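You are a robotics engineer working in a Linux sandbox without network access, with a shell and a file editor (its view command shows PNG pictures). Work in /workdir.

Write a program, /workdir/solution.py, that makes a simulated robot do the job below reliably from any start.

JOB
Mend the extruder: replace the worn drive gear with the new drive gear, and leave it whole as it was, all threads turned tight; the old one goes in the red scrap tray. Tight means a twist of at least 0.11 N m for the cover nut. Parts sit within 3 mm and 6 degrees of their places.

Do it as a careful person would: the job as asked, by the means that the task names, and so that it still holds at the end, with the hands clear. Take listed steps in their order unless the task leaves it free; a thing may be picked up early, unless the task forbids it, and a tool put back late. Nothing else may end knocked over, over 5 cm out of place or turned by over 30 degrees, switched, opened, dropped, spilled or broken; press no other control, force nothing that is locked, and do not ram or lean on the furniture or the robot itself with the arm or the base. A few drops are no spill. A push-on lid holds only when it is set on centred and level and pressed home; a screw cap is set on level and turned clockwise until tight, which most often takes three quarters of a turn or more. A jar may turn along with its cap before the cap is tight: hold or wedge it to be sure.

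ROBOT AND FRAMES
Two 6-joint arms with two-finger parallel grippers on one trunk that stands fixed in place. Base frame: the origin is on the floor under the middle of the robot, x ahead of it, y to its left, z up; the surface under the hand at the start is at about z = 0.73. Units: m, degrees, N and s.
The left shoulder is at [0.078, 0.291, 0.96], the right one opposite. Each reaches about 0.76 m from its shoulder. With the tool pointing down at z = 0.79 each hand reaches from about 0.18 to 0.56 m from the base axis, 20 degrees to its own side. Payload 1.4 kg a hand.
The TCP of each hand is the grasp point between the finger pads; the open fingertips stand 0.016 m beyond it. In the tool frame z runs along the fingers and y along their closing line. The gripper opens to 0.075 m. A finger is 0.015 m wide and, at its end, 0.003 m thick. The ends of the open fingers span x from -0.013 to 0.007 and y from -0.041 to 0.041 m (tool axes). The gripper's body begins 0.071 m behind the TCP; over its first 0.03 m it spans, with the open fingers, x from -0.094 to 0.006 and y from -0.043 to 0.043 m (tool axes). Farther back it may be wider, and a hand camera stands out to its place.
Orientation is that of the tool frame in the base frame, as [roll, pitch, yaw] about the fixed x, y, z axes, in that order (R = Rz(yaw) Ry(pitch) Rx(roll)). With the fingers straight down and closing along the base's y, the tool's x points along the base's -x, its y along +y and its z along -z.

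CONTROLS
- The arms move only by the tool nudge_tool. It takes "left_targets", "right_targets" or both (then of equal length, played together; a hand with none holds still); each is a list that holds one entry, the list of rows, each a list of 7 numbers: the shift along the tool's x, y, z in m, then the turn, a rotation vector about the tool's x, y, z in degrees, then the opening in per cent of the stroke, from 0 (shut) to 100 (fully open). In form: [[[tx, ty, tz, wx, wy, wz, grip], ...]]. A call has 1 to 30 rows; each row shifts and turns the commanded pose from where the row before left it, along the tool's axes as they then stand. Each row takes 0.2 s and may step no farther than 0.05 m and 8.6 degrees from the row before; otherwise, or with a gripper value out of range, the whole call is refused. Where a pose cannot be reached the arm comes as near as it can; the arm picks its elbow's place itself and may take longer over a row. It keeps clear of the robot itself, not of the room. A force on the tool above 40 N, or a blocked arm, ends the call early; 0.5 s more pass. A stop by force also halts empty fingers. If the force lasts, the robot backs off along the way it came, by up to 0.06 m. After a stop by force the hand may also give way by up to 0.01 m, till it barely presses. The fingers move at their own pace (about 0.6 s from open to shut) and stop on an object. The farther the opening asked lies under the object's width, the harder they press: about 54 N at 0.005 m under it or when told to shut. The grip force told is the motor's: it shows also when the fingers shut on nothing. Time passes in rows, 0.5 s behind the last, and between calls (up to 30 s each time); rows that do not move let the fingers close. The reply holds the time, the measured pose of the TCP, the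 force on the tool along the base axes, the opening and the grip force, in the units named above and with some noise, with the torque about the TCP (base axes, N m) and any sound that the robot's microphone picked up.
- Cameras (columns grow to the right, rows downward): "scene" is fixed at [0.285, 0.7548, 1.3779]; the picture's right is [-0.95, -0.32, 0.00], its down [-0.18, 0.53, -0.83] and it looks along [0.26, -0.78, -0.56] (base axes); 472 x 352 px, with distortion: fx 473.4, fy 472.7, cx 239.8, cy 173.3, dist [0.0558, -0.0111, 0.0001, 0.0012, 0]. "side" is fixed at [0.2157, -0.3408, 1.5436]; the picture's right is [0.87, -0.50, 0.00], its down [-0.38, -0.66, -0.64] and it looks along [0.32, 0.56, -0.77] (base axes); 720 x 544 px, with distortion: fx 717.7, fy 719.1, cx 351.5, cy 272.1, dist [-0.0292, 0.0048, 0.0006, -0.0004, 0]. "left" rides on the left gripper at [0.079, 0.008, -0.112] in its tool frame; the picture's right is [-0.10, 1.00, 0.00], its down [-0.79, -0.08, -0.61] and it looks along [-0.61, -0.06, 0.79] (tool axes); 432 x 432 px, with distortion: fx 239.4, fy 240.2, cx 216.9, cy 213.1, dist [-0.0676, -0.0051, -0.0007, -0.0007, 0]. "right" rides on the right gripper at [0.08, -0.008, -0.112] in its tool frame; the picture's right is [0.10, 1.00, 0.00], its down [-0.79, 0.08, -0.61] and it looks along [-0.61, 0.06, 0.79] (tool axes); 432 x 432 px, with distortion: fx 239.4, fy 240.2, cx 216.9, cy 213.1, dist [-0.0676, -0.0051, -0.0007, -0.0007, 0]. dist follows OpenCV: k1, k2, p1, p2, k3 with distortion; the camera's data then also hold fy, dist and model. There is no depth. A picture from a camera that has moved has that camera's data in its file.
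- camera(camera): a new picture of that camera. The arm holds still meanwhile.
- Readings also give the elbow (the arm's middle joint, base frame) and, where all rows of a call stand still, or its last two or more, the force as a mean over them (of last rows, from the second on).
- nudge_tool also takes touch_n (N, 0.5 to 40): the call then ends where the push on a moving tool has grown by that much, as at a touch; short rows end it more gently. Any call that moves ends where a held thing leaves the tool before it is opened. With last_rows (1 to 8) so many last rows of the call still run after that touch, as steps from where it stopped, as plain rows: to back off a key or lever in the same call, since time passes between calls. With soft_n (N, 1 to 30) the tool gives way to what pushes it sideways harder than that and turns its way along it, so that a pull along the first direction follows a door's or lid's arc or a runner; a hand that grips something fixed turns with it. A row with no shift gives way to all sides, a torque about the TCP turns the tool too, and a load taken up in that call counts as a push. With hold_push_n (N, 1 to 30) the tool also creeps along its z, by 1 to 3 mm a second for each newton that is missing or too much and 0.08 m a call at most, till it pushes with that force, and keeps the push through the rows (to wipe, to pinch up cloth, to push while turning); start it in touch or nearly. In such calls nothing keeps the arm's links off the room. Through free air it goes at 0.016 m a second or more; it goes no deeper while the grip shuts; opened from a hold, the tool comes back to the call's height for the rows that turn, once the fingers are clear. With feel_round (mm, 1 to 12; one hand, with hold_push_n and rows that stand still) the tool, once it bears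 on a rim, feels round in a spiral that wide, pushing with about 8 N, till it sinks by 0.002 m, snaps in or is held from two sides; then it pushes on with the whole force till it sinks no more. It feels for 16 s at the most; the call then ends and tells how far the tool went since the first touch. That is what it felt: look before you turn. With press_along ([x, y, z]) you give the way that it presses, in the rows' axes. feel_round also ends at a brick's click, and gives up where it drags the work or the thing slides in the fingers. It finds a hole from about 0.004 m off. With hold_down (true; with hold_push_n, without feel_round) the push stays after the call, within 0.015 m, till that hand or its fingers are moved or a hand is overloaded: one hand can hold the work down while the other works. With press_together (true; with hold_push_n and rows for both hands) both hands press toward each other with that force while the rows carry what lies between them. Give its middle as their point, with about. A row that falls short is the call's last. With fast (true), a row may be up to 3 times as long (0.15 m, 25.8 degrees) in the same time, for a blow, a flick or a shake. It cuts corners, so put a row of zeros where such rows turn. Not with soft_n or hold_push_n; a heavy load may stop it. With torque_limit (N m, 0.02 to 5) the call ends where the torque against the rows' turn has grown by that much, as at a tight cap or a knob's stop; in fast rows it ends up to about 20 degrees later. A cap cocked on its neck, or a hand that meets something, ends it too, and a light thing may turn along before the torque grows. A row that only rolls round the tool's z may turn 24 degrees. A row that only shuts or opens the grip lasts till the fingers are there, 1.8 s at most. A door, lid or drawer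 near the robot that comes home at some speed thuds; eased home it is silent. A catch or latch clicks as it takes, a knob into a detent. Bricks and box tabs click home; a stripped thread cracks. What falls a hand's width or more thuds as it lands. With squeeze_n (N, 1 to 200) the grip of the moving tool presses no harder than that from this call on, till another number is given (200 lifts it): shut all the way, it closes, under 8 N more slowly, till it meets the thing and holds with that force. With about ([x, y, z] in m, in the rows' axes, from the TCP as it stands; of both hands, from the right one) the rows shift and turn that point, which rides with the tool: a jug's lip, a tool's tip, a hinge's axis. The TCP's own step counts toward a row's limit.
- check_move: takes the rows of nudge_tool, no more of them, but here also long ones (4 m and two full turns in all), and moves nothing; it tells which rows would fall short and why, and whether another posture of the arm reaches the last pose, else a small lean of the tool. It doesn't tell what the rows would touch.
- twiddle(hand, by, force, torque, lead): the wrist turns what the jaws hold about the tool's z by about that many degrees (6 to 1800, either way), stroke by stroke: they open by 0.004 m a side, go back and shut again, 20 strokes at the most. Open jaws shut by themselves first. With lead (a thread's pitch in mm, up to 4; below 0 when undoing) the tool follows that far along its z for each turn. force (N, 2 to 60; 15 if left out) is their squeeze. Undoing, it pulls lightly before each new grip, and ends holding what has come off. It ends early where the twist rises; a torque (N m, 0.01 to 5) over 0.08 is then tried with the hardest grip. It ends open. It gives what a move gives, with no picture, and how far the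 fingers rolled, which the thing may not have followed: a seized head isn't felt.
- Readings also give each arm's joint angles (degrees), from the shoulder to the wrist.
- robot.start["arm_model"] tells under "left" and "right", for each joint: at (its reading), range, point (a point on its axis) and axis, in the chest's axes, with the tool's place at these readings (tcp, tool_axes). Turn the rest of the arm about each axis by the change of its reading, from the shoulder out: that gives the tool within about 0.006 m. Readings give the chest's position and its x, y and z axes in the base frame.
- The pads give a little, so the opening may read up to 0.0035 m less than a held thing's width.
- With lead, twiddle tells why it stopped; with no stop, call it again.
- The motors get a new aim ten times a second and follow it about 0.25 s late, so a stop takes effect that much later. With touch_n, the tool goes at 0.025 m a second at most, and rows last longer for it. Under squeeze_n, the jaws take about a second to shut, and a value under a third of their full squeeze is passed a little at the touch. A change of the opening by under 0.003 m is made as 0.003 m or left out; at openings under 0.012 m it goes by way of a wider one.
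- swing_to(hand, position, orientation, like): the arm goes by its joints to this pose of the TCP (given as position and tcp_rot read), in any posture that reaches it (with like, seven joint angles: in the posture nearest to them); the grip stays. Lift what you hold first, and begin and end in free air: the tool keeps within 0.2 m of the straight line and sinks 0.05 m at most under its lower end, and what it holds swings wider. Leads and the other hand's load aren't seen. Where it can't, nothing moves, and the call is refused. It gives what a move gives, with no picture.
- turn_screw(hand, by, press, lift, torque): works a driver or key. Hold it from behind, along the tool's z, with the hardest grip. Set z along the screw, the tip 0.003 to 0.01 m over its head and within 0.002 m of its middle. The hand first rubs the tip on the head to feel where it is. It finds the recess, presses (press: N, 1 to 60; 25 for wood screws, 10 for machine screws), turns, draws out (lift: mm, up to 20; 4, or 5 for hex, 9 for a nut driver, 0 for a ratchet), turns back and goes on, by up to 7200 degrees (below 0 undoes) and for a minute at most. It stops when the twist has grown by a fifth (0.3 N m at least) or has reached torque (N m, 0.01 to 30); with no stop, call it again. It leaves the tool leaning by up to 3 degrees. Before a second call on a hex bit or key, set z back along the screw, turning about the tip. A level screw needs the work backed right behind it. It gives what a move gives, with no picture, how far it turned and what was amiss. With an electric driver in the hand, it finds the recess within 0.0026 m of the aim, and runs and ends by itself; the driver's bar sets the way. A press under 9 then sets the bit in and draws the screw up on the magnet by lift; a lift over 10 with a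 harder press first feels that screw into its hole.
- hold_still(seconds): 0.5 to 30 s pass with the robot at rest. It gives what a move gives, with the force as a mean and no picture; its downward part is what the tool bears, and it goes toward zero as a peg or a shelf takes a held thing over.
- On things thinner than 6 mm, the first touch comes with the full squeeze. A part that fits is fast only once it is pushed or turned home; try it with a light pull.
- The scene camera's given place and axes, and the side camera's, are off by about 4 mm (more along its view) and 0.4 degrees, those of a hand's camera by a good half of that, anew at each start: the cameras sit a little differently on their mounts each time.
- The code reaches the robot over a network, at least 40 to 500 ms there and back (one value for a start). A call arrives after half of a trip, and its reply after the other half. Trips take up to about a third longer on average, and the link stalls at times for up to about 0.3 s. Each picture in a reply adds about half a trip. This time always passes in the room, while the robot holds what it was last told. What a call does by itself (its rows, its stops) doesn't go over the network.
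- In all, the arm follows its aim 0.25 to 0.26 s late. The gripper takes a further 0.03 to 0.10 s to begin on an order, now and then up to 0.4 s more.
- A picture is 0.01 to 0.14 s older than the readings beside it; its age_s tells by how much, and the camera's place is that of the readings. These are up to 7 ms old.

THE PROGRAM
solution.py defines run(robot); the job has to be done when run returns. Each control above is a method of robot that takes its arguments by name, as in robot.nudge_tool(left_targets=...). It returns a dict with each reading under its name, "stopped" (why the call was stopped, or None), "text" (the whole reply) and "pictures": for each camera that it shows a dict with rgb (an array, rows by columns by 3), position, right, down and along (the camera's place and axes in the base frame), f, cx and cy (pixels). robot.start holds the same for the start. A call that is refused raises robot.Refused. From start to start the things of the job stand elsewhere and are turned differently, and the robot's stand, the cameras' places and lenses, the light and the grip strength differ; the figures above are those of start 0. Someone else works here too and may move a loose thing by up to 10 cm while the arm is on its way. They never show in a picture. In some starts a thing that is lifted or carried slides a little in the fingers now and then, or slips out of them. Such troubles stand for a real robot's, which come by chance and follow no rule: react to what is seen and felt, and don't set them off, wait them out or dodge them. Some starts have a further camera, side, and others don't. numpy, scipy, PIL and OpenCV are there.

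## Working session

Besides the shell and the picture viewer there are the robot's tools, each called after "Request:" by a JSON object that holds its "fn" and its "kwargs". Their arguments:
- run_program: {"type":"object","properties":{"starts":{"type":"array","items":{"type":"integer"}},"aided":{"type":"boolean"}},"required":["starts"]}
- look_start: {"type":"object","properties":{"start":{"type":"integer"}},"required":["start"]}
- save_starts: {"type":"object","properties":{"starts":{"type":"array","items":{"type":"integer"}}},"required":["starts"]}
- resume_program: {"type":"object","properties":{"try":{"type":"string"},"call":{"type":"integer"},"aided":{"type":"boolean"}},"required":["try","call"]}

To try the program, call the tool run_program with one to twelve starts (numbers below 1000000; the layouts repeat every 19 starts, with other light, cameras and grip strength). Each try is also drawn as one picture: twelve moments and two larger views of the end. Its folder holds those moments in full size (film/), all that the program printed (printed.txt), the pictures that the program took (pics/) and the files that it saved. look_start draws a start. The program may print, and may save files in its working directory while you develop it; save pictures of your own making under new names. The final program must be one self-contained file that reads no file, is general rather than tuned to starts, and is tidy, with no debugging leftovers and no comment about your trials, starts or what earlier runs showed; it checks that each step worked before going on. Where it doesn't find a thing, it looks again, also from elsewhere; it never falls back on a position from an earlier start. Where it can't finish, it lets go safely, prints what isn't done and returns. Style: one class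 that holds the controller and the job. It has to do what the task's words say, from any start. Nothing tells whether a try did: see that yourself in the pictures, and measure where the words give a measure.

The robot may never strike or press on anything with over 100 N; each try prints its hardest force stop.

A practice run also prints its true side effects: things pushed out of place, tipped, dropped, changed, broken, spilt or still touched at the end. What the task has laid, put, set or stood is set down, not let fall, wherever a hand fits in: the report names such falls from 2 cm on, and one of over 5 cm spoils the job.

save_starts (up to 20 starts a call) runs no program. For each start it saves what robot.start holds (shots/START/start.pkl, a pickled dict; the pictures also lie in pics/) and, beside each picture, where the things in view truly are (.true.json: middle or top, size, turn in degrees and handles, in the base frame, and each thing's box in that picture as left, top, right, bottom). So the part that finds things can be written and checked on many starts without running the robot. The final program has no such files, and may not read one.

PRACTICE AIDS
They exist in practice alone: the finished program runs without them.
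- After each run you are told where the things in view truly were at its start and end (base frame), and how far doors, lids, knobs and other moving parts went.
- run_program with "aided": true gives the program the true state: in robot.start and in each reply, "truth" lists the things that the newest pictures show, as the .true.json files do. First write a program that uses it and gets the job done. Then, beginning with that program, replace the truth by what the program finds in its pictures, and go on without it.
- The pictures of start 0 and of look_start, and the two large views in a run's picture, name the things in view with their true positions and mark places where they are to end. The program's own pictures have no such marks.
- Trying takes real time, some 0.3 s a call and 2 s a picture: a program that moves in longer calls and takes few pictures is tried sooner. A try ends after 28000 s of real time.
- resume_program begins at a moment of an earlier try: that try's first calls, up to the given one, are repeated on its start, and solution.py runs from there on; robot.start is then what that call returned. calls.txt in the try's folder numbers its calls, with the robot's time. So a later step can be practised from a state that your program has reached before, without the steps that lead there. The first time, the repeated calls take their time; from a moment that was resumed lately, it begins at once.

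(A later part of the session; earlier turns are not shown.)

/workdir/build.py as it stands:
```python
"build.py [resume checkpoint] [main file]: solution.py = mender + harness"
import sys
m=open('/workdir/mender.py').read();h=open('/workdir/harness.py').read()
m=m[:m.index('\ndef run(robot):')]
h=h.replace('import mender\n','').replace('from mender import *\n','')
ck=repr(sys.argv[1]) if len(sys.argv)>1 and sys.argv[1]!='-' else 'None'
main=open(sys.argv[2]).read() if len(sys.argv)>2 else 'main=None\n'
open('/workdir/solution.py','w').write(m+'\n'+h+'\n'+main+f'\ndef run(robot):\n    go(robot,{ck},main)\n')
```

View /tmp/a.png

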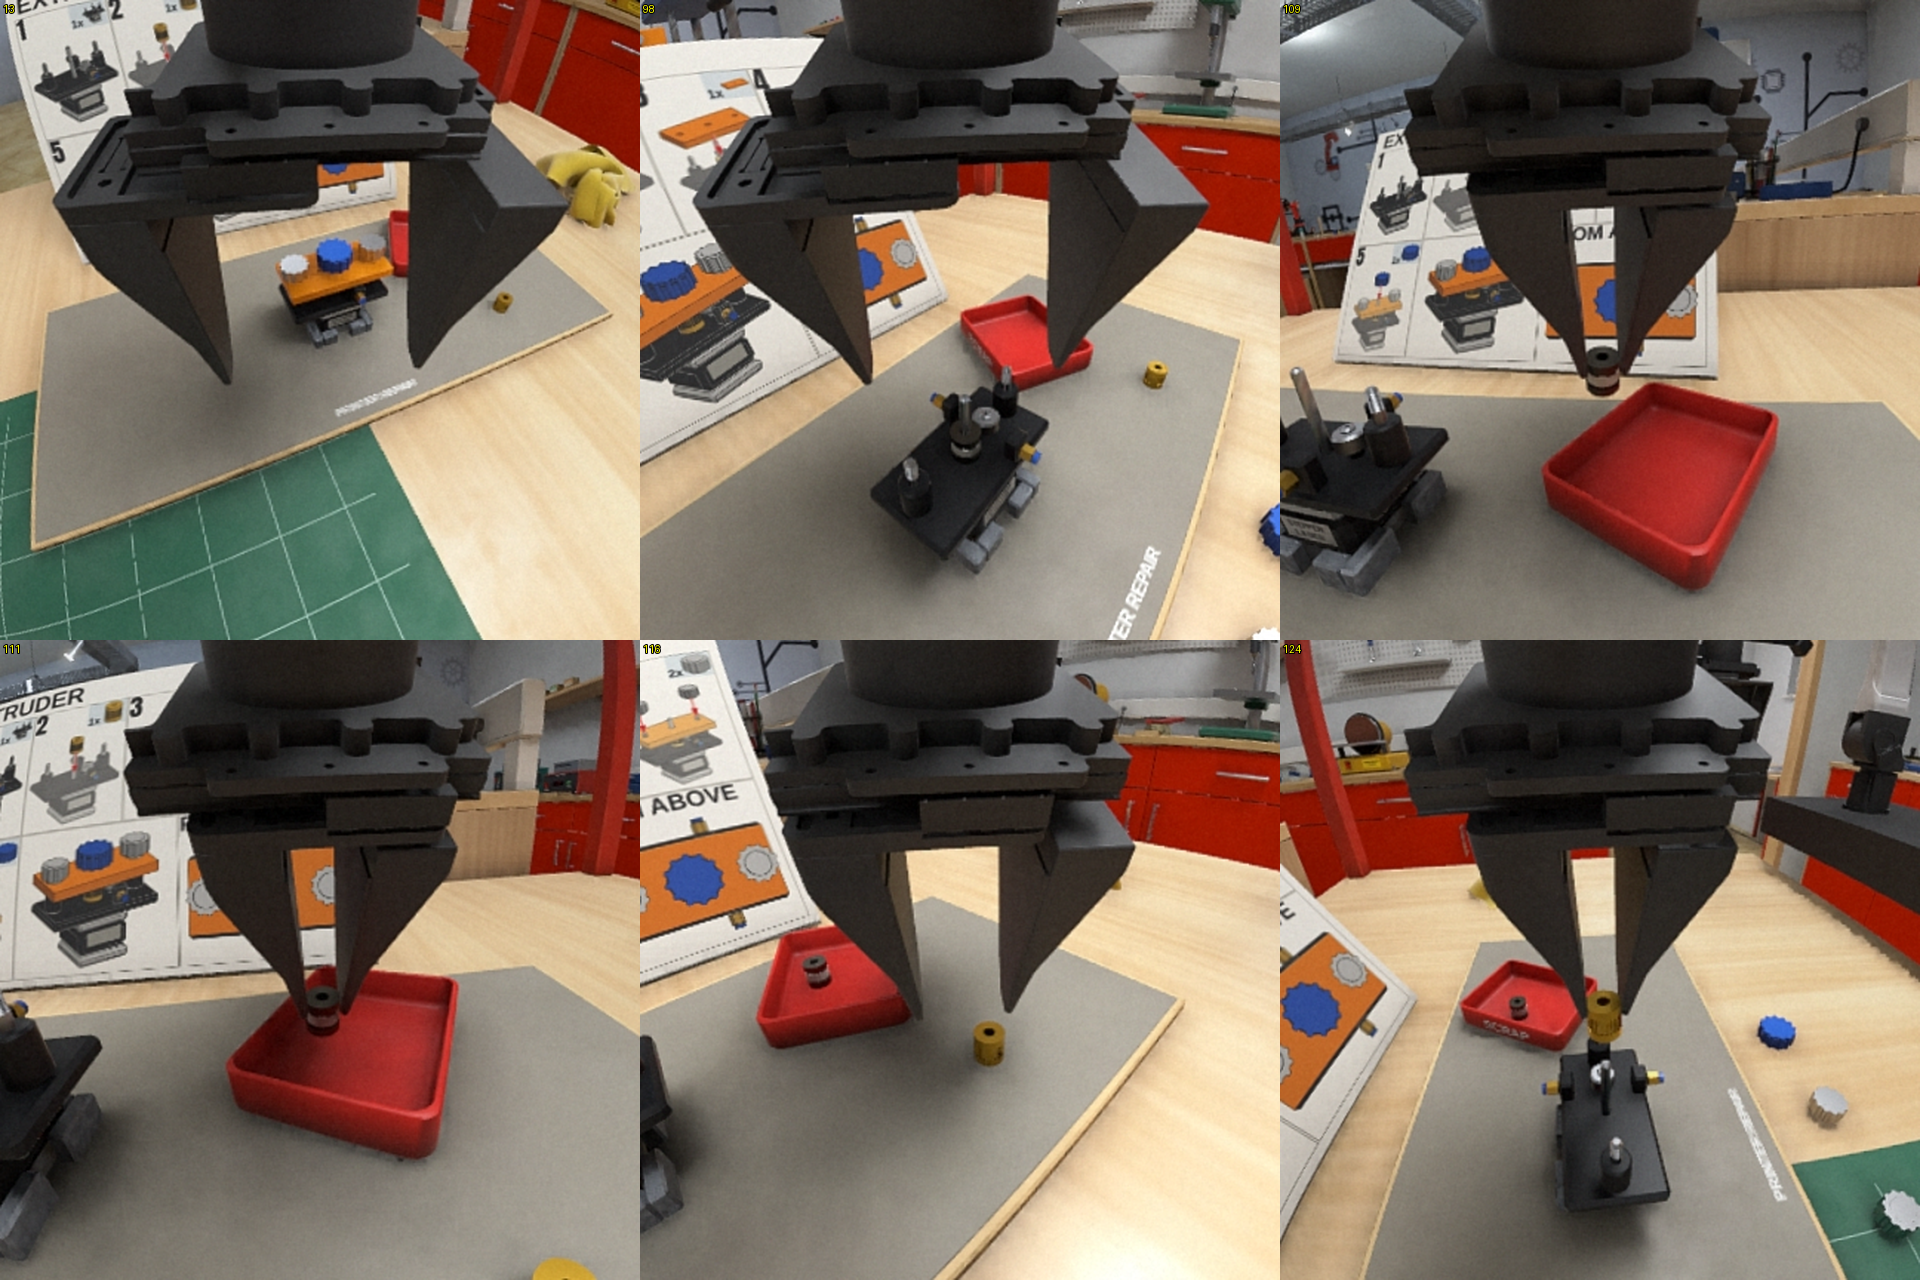

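```bash
cd /workdir; ls; wc -l mender.py harness.py build.py; sed -n 1,420p mender.py
```

```text
__pycache__
build.py
core.py
dev.py
devj.py
harness.py
kin.py
lg.py
m1.py
mender.py
mont.py
off.py
pics
runs
shots
show.py
solution.py
start0
t1.py
t10.py
t11.py
t12.py
t13.py
t2.py
t3.py
t4.py
t5.py
t6.py
t7.py
t8.py
t9.py
tr.sh
u1.py
u2.py
u3.py
u4.py
u5.py
vis.py
 1063 mender.py
   94 harness.py
    8 build.py
 1165 total
"""Replaces the extruder's worn drive gear, with the left arm and the camera on its hand.

Poses are 4 x 4 matrices, lengths millimetres. The extruder's own frame lies on the motor shaft, at the
cover's underside, with y along the cover. A part's own frame lies in the middle of its underside.
"""
from itertools import chain
from types import SimpleNamespace

import cv2
import numpy as np
from scipy.optimize import least_squares
from scipy.spatial import ConvexHull
from scipy.spatial.transform import Rotation


def frame(rotation=np.eye(3), place=(0, 0, 0)):
    pose = np.eye(4)
    pose[:3, :3], pose[:3, 3] = rotation, place
    return pose


def shift(x, y, z):
    return frame(place=(x, y, z))


def up(z):
    return shift(0, 0, z)


def turn(vector):
    return Rotation.from_rotvec(vector).as_matrix()


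def unturn(rotation):
    return Rotation.from_matrix(rotation).as_rotvec()


def spin(degrees, axis=2):
    return frame(turn(np.eye(3)[axis] * np.radians(degrees)))


def inv(pose):
    return frame(pose[:3, :3].T, -pose[:3, :3].T @ pose[:3, 3])


def carry(pose, points):
    return np.asarray(points) @ pose[:3, :3].T + pose[:3, 3]


def square(matrix):
    """The rotation nearest to a rounded one."""
    u, _, v = np.linalg.svd(matrix)
    return u @ v


def bump(pose, step):
    return pose @ frame(turn(step[3:]), step[:3])


def gap(a, b):
    """The shift and the rotation vector that lead from pose b to pose a."""
    return np.r_[a[:3, 3] - b[:3, 3], unturn(a[:3, :3] @ b[:3, :3].T)]


def bridge(pose, step):
    """The pose that lies such a gap away."""
    return frame(turn(step[3:]) @ pose[:3, :3], pose[:3, 3] + step[:3])


def yaw_of(pose):
    """The heading of a part, or of the hand: the y axis of either is level."""
    return np.degrees(np.arctan2(-pose[0, 1], pose[1, 1]))


def tilt_of(pose):
    return np.degrees(np.arccos(np.clip(pose[2, 2], -1, 1)))


def level(pose):
    return frame(place=pose[:3, 3]) @ spin(yaw_of(pose))


def hand(yaw, lean=20):
    """The tool over a grasp point, leaning back. At 20 degrees the fingers' wedge points straight down."""
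    return spin(yaw) @ shift(-3.5, 0, 0) @ spin(-lean, 1) @ frame(np.diag([-1.0, 1, -1]))


def box(middle, size):
    return 'box', np.array(middle, float), np.array(size) / 2


def drum(x, y, foot, top, radius, kind='drum'):
    return kind, np.array([x, y, (foot + top) / 2]), np.array([radius, radius, (top - foot) / 2])


# The extruder and what it stands on.
BODY = [box((0, 0, -20), (46.8, 88.5, 6)), drum(0, 0, -17, 21, 2.5)] + [
    shape for y in (-35, 35) for shape in (drum(0, y, -17, 0, 6.95), drum(0, y, 0, 13.6, 2.5))]
FILAMENT_PATH = [drum(0, -16.5, -11, -5.1, 6.7)] + [
    shape for k in (-1, 1) for shape in (box((k * 19.9, -13.6, -10), (8, 10, 14)), box((k * 28.3, -13.6, -9), (8.8, 5.4, 5.4)))]
GEAR = [drum(0, 0, 0, 16, 7.5), drum(0, 0, 15.99, 16, 2.8)]
COVER = [box((0, 0, 4), (44, 90, 8))]
NUT = [drum(0, 0, 0, 14, 11.5, 'ribbed')]
WHEEL = [drum(0, 0, 0, 13, 15, 'ribbed')]
BULK = box((0, 0, -17), (68, 92, 88))
BOARD = box((10, 0, -65.5), (240, 560, 9))
BOARD_Z, TABLE_Z, TRAVEL_Z = -61, -70, 72
TABLE_IN_BASE = 730
THREAD_LENGTH, THREAD_TURN, TIGHT = 4.5, 2100, 0.3

# Hue from, hue to, least saturation.
COLOURS = {'blue': (200, 245, 0.4), 'orange': (14, 42, 0.56), 'brass': (33, 62, 0.56), 'red': (-14, 11, 0.5)}

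# The arm and its hand.
JOINTS = [0, 1, 3, 4, 5, 6]
DITHER = np.radians([0.42, 1.0, -1.0, 0.85, 0.5, 0.7])
STIFFNESS = np.array([75, 75, 75, 14, 10, 10]) * 1e3
FINGER_EDGES = [[(7, 2.44, 15), (7, 7.42, -12.84), (7, 22.94, -50)],
                [(-4.45, 0.09, 14), (-16.72, 0.05, 0), (-40.6, 1.76, -26)],
                [(7, 1, 13.9), (7, 2.2, 13.9)]]
FINGER_SECTIONS = [[(7, 0, 15), (7, 2.6, 15), (-3, 0, 16), (-3, 2.6, 16)],
                   [(7, 0, -13), (7, 7.5, -13), (-29, 0, -13), (-29, 7.5, -13)],
                   [(7, 0, -62), (7, 27, -56), (-75, 0, -62), (-75, 24, -62)]]
PALM = box((-44, 0, -110), (102, 130, 102))
CAMERA = box((80, 8, -118), (44, 44, 44))


class ExtruderRepair:
    """Moves the soft arm by what the hand camera sees. A lost part raises LookupError, a dead end RuntimeError."""

    def __init__(self, robot):
        self.robot = robot
        self.last = start = robot.start
        chest = frame(square(np.array(start['chest axes']).T), np.array(start['chest position']) * 1e3)
        model = start['arm_model']['left']
        axes = np.array(model['axis'])[JOINTS] @ chest[:3, :3].T
        self.arm = SimpleNamespace(
            zero=np.radians(model['at'])[JOINTS], limits=np.radians(model['range'])[JOINTS].T,
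            points=carry(chest, np.array(model['point'])[JOINTS] * 1e3), axes=axes / np.linalg.norm(axes, axis=1)[:, None],
            tool=chest @ frame(square(np.array(model['tool_axes']).T), np.array(model['tcp']) * 1e3))
        self.aim = {side: self.read(side) for side in ('left', 'right')}
        self.opening = 75.0
        self.offsets = np.zeros(6)  # true joint angles less the read ones
        self.fingers = np.eye(4)  # the true TCP in the frame of the modelled one
        self.rest = np.zeros(6)  # the gap that these two left at the last look
        self.sag = np.zeros(6)  # read joint angles less the commanded ones
        self.given_mount = inv(self.read()) @ self.camera_pose(start['pictures']['left'])
        self.mount = self.find_mount(start['pictures']['left'])
        self.fixed_cameras = [name for name in ('scene', 'side') if name in start['pictures']]
        self.extruder = self.tray = self.holding = None
        self.path_shapes = []

        def part(name, shapes, colour, hold, seat, entry, yaws=(), place='seat'):
            """hold: the TCP over its underside. entry: where it meets its pin. yaws: the hand's at its seat."""
            return SimpleNamespace(name=name, shapes=shapes, colour=colour, hold=hold, seat=seat, entry=entry, yaws=yaws,
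                                   place=place, width=2 * shapes[0][2][0], pose=None, held=None, trust=0, grounded=False,
                                   spot=None, quality=0)

        self.wheel = part('feed wheel', WHEEL, 'blue', 19.5, up(12), 21.5, (-55, 55, -125, 125))
        self.nuts = [part(f'cover nut {k + 1}', NUT, None, 20, shift(0, y, 8), 14.5) for k, y in enumerate((35, -35))]
        self.cover = part('cover', COVER, 'orange', 18.7, up(0), 21.5, (-90, 90))
        self.worn = part('worn gear', GEAR, None, 25.5, up(-17), 21.5, (-90, 90))
        self.gear = part('new gear', GEAR, 'brass', 25.5, up(-17), 21.5, (-90, 90), 'loose')
        self.parts = [self.gear, self.worn, self.cover, *self.nuts, self.wheel]
        self.steps = ([('survey', None)] + [('take_off', p) for p in (self.wheel, *self.nuts, self.cover)]
                      + [('scrap', self.worn)] + [('put_on', p) for p in (self.gear, self.cover, *self.nuts, self.wheel)])

    # ------------------------------------------------------------------ kinematics

    def read(self, side='left'):
        rotation = Rotation.from_euler('xyz', self.last[side + '_tcp_rot'], degrees=True).as_matrix()
        return frame(rotation, np.array(self.last[side + '_position']) * 1e3)

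    def forward(self, angles):
        """The tool's pose and Jacobian."""
        pose, points, axes = np.eye(4), [], []
        for point, axis, rotation in zip(self.arm.points, self.arm.axes, turn(self.arm.axes * (angles - self.arm.zero)[:, None])):
            points.append(carry(pose, point))
            axes.append(pose[:3, :3] @ axis)
            pose = pose @ frame(rotation, point - rotation @ point)
        pose = pose @ self.arm.tool
        return pose, np.vstack([np.cross(axes, pose[:3, 3] - points).T, np.transpose(axes)])

    def fk(self, angles):
        return self.forward(angles)[0]

    def ik(self, pose):
        way = pose[:2, 3] - self.arm.points[0, :2]
        angles = np.radians([-self.heading(way), 40, 70, 50, 90, 0])
        scale = np.array([1e-3] * 3 + [1] * 3)
        for _ in range(40):
            now, jacobian = self.forward(angles)
            error, jacobian = gap(pose, now) * scale, jacobian * scale[:, None]
            if np.abs(error).max() < 1e-6:
                break
            step = np.linalg.solve(jacobian.T @ jacobian + 1e-5 * np.eye(6), jacobian.T @ error)
            angles = angles + step * min(1, 0.4 / np.abs(step).max())
        return angles

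    @staticmethod
    def heading(way):
        return np.degrees(np.arctan2(way[1], way[0]))

    def reaches(self, pose, spare=22):
        """Whether the arm gets there, with the elbow bent by spare degrees at least."""
        pose = pose @ inv(self.fingers)
        angles = self.ik(pose)
        low, high = self.arm.limits + self.offsets + np.radians([[4], [-4]])
        return (np.abs(gap(pose, self.fk(angles))).max() < 0.01 and angles[2] > np.radians(spare)
                and (angles > low).all() and (angles < high).all())

    def tool(self, angles=None):
        """Where the tool truly is, now or at these read joint angles."""
        angles = self.ik(self.read()) if angles is None else angles
        return bridge(self.fk(angles + self.offsets) @ self.fingers, self.rest)

    # ------------------------------------------------------------------ moving

    def order(self, pose, push=0.0, dither=0.0):
        """The command that brings the tool to pose and has it push straight down there with so many newtons."""
        angles = self.ik(bridge(pose, -self.rest) @ inv(self.fingers))
        yielding = -push * self.forward(angles)[1][2] / STIFFNESS
        return self.fk(angles - self.offsets - self.sag + yielding + DITHER * dither)

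    def send(self, commands, side='left', **options):
        """Plays commanded poses, a row each; a number is a row that sets the opening. False where it was stopped."""
        for first in range(0, len(commands), 30):
            rows, aim = [], self.aim[side]
            for command in commands[first:first + 30]:
                if np.isscalar(command):
                    self.opening, command = float(np.clip(command, 0, 75)), aim
                step = inv(aim) @ command
                slide, twist = step[:3, 3].round(1), np.degrees(unturn(step[:3, :3])).round(2)
                aim = aim @ frame(turn(np.radians(twist)), slide)
                rows.append([*map(float, (slide / 1e3).round(4)), *map(float, twist), self.opening / 0.75])
            fast = any(np.linalg.norm(row[:3]) > 0.0499 or np.linalg.norm(row[3:6]) > 8.55 for row in rows)
            self.last = self.robot.nudge_tool(**{side + '_targets': [rows]}, **options, **({'fast': True} if fast else {}))
            stopped = self.last['stopped'] or 'out of reach' in self.last['text']
            self.aim[side] = self.read(side) if stopped else aim
            if self.holding and ('left the tool' in self.last['text'] or not self.grips(self.holding)):
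                self.holding.place, name, self.holding = 'lost', self.holding.name, None
                raise LookupError(f'the {name} left the fingers')
            if stopped:
                return False
        return True

    def grips(self, part):
        return -4 < self.last['left_width'] * 1e3 - part.width < 2

    def line(self, a, b, step=25.0):
        """Poses from a to b, step apart."""
        way = gap(b, a)
        count = int(np.ceil(max(np.linalg.norm(way[:3]) / step, np.degrees(np.linalg.norm(way[3:])) / 7.5, 1)))
        return [bridge(a, way * t) for t in np.linspace(0, 1, count + 1)[1:]]

    def shaken(self, pose, push=0.0, rows=10, size=1.0):
        """A fading dither about the pose, which leaves no joint stuck to one side."""
        return [self.order(pose, push, size * (1 - k / rows) * (-1) ** k) for k in range(rows + 1)]

    def settle(self, pose, before=()):
        """Goes to a pose in free air, and learns how the joints sag there."""
        commands = list(before) or self.line(self.aim['left'], self.order(pose), 12)
        if self.send(commands + self.shaken(pose)):
            self.sag += 0.7 * (self.ik(self.read()) - self.ik(self.aim['left']) - self.sag)

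    def glide(self, pose, step=2.0, push=0.0):
        """Creeps along a straight line, under dither so that the tool gives way to what guides it."""
        path = self.line(self.tool(), pose, step)
        commands = [self.order(p, push * (k + 1) / len(path), 0.7 * (-1) ** (len(path) - k)) for k, p in enumerate(path)]
        self.send(commands + self.shaken(pose, push, 6, 0.7))

    def travel(self, pose, opening=None, exactly=True):
        """Rises over everything, crosses, and comes down on pose."""
        self.rest = np.zeros(6)
        start = self.tool()
        height = (TABLE_IN_BASE - TABLE_Z if self.extruder is None else self.extruder[2, 3]) + TRAVEL_Z
        a, b = (up(max(height - p[2, 3], 0)) @ p for p in (start, pose))
        first, final = self.ik(a), self.ik(b)
        count = int(np.ceil(max(np.linalg.norm(gap(a, b)[:3]) / 35, np.degrees(np.abs(final - first)).max() / 12, 1)))
        across = [frame(self.fk(first + (final - first) * t)[:3, :3], a[:3, 3] + (b - a)[:3, 3] * t)
                  for t in np.linspace(0, 1, count + 1)[1:]]
        commands = [self.order(p) for p in self.line(start, a, 18) + [a] + across + [b]]
        commands += [] if opening is None else [opening]
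        commands += [self.order(p) for p in self.line(b, pose, 15)]
        self.settle(pose, commands) if exactly else self.send(commands)

    def park_right_arm(self):
        rest = shift(270, -360, 960) @ hand(0, 0)
        self.send(self.line(self.aim['right'], rest, 40), 'right')

    # ------------------------------------------------------------------ outlines in pictures

    @staticmethod
    def camera_pose(picture):
        return frame(square(np.array([picture['right'], picture['down'], picture['along']]).T), np.array(picture['position']) * 1e3)

    @staticmethod
    def project(picture, points):
        k1, k2, p1, p2, k3 = picture.get('dist', np.zeros(5))
        depth = np.maximum(points[..., 2], 0.1)
        x, y = points[..., 0] / depth, points[..., 1] / depth
        r = np.minimum(x * x + y * y, 2.5)
        d = 1 + r * (k1 + r * (k2 + r * k3))
        return np.stack([picture['f'] * (x * d + 2 * p1 * x * y + p2 * (r + 2 * x * x)) + picture['cx'],
                         picture.get('fy', picture['f']) * (y * d + p1 * (r + 2 * y * y) + 2 * p2 * x * y) + picture['cy']], -1)

    @staticmethod
    def rays(picture, pixels):
        lens = np.array([[picture['f'], 0, picture['cx']], [0, picture.get('fy', picture['f']), picture['cy']], [0, 0, 1]])
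        flat = cv2.undistortPoints(np.asarray(pixels, float).reshape(-1, 1, 2), lens, np.array(picture.get('dist', np.zeros(5)), float))
        return np.c_[flat.reshape(-1, 2), np.ones(len(flat))]

    def on_plane(self, picture, pixels, height):
        """Where the pixels' rays meet a level plane."""
        eye = picture['eye']
        rays = self.rays(picture, pixels) @ eye[:3, :3].T
        return eye[:3, 3] + rays * ((height - eye[2, 3]) / np.minimum(rays[:, 2], -0.05))[:, None]

    @staticmethod
    def outline(shape, eye, step):
        """Points on the edges that a shape shows to the eye, and the edges' directions there."""
        kind, middle, half = shape
        if kind == 'edge':
            way = half - middle
            count = max(3, int(np.linalg.norm(way) / step))
            return middle + way * np.linspace(0.08, 0.92, count)[:, None], np.tile(way / np.linalg.norm(way), (count, 1))
        eye, points, ways = eye - middle, [], []

        def straight(base, axis, trim):
            along = np.linspace(-1, 1, max(2, int(2 * half[axis] / step))) * max(half[axis] - trim, half[axis] * 0.3)
            points.append(base + np.outer(along, np.eye(3)[axis]))
            ways.append(np.tile(np.eye(3)[axis], (len(along), 1)))

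        if kind == 'box':
            for a in range(3):
                for signs in ((1, 1), (1, -1), (-1, 1), (-1, -1)):
                    corner = np.insert(np.array(signs, float), a, 0)
                    if (eye * corner > half).any():
                        straight(corner * half, a, 1.8)
        else:
            count = 72 if kind == 'ribbed' else max(12, int(2 * np.pi * half[0] / step))
            angle = (np.arange(count) + 0.5) * 2 * np.pi / count
            out = np.c_[np.cos(angle), np.sin(angle), 0 * angle]
            depth = 0.052 * half[0] * (kind == 'ribbed')
            radius = half[0] - depth * (1.45 - np.cos(12 * angle))
            along = np.cross([0, 0, 1], out) * radius[:, None] - out * (8 * depth * np.sin(12 * angle))[:, None]
            for k in (-1, 1):
                seen = (out @ eye > half[0] + 0.3 * np.hypot(*eye[:2]) * (depth > 0)) | (eye[2] * k > half[2])
                points.append((out * radius[:, None] + [0, 0, k * half[2]])[seen])
                ways.append((along / np.linalg.norm(along, axis=1)[:, None])[seen])
                side = np.arctan2(eye[1], eye[0]) + k * np.arccos(min(1, half[0] / np.hypot(*eye[:2])))
                out_side = np.array([np.cos(side), np.sin(side), 0])
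                straight(out_side * (out @ out_side * radius).max() if depth else out_side * half[0], 2, 1)
        return np.vstack(points) + middle, np.vstack(ways)

    @staticmethod
    def hides(shape, eye, points, grow):
        """Which points lie behind a shape, seen from the eye."""
        kind, middle, half = shape
        if kind == 'edge':
            return np.zeros(len(points), bool)
        ways = np.where(np.abs(points - eye) < 1e-9, 1e-9, points - eye)
        if kind == 'hull':
            slope = ways @ middle.T
            cross = (grow - middle @ eye - half) / np.where(np.abs(slope) < 1e-9, 1e-9, slope)
            enter, leave = np.where(slope < 0, cross, -9).max(1), np.where(slope >= 0, cross, 9).min(1)
        else:
            eye, half = eye - middle, half + grow
            near, far = np.sort([(-half - eye) / ways, (half - eye) / ways], axis=0)
            enter, leave = near.max(1), far.min(1)
            if kind != 'box':
                a, b = (ways[:, :2] ** 2).sum(1), ways[:, :2] @ eye[:2]
                root = b * b - a * (eye[:2] @ eye[:2] - half[0] ** 2)
                enter = np.maximum((-b - np.sqrt(np.abs(root))) / a, near[:, 2])
                leave = np.where(root > 0, np.minimum((-b + np.sqrt(np.abs(root))) / a, far[:, 2]), -1)
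        return (enter < leave) & (leave > 0) & (enter < 0.999 - 2.5 * grow / np.linalg.norm(ways, axis=1))

    @staticmethod
    def finger_corners(width):
        return [(np.array(a + b) + [0, width / 2, 0]) * [1, k, 1] for k in (-1, 1) for a, b in zip(FINGER_SECTIONS, FINGER_SECTIONS[1:])]

    def hidden(self, things, points, grow=1.0):
        """Which points lie behind any of the things: pairs of a pose and shapes, all in the camera's frame."""
        behind = np.zeros(len(points), bool)
        for pose, shapes in things:
            for shape in shapes:
                behind |= self.hides(shape, inv(pose)[:3, 3], carry(inv(pose), points), grow)
        return behind

    def visible_edges(self, pose, shapes, things, step):
        eye = inv(pose)[:3, 3]
        outlines = [self.outline(shape, eye, step) for shape in shapes]
        points, ways = (np.vstack(x) for x in zip(*outlines))
        owner = np.repeat(np.arange(len(shapes)), [len(o[0]) for o in outlines])
        seen = ~self.hidden(things, carry(pose, points))
        for k, shape in enumerate(shapes):
            seen &= ~(self.hides(shape, eye, points, 0.5) & (owner != k))
        return points[seen], ways[seen]

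    def edges_in_picture(self, picture, pose, points, ways):
        """The points' pixels, the unit normals of their edges, and which of them lie in the picture."""
        points = carry(pose, points)
        pixels = self.project(picture, points)
        along = self.project(picture, points + ways @ pose[:3, :3].T * 0.1) - pixels
        normals = along[:, ::-1] * [1, -1] / (np.linalg.norm(along, axis=1)[:, None] + 1e-12)
        inside = (pixels > 3).all(1) & (pixels < np.array(picture['rgb'].shape[1::-1]) - 4).all(1)
        return pixels, normals, inside & (points[:, 2] > 20) & ((points[:, :2] ** 2).sum(1) < 2.4 * points[:, 2] ** 2)

    @staticmethod
    def nearest_edges(picture, pixels, normals, reach):
        """The picture's edge across each pixel and its weight. Its exact place is found in linear light."""
        steps = np.arange(-reach - 1.5, reach + 1.51, 0.5)
        image, profile = picture['rgb'].astype(np.float32), 0
        for aside in (-1, 0, 1):
            grid = (pixels[:, None] + normals[:, None] * steps[:, None] + normals[:, None, ::-1] * [-aside, aside]).astype(np.float32)
            profile = profile + cv2.remap(image, grid[..., 0], grid[..., 1], cv2.INTER_CUBIC, borderMode=cv2.BORDER_REPLICATE) / 3
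        steps, rows = steps[2:-2], np.arange(len(pixels))
        slope = np.linalg.norm(profile[:, 4:] - profile[:, :-4], axis=2)
        peak = (slope[:, 1:-1] >= slope[:, :-2]) & (slope[:, 1:-1] > slope[:, 2:])
        score = peak * np.minimum(slope[:, 1:-1], 60) * np.exp(-(steps[1:-1] / reach) ** 2)
```

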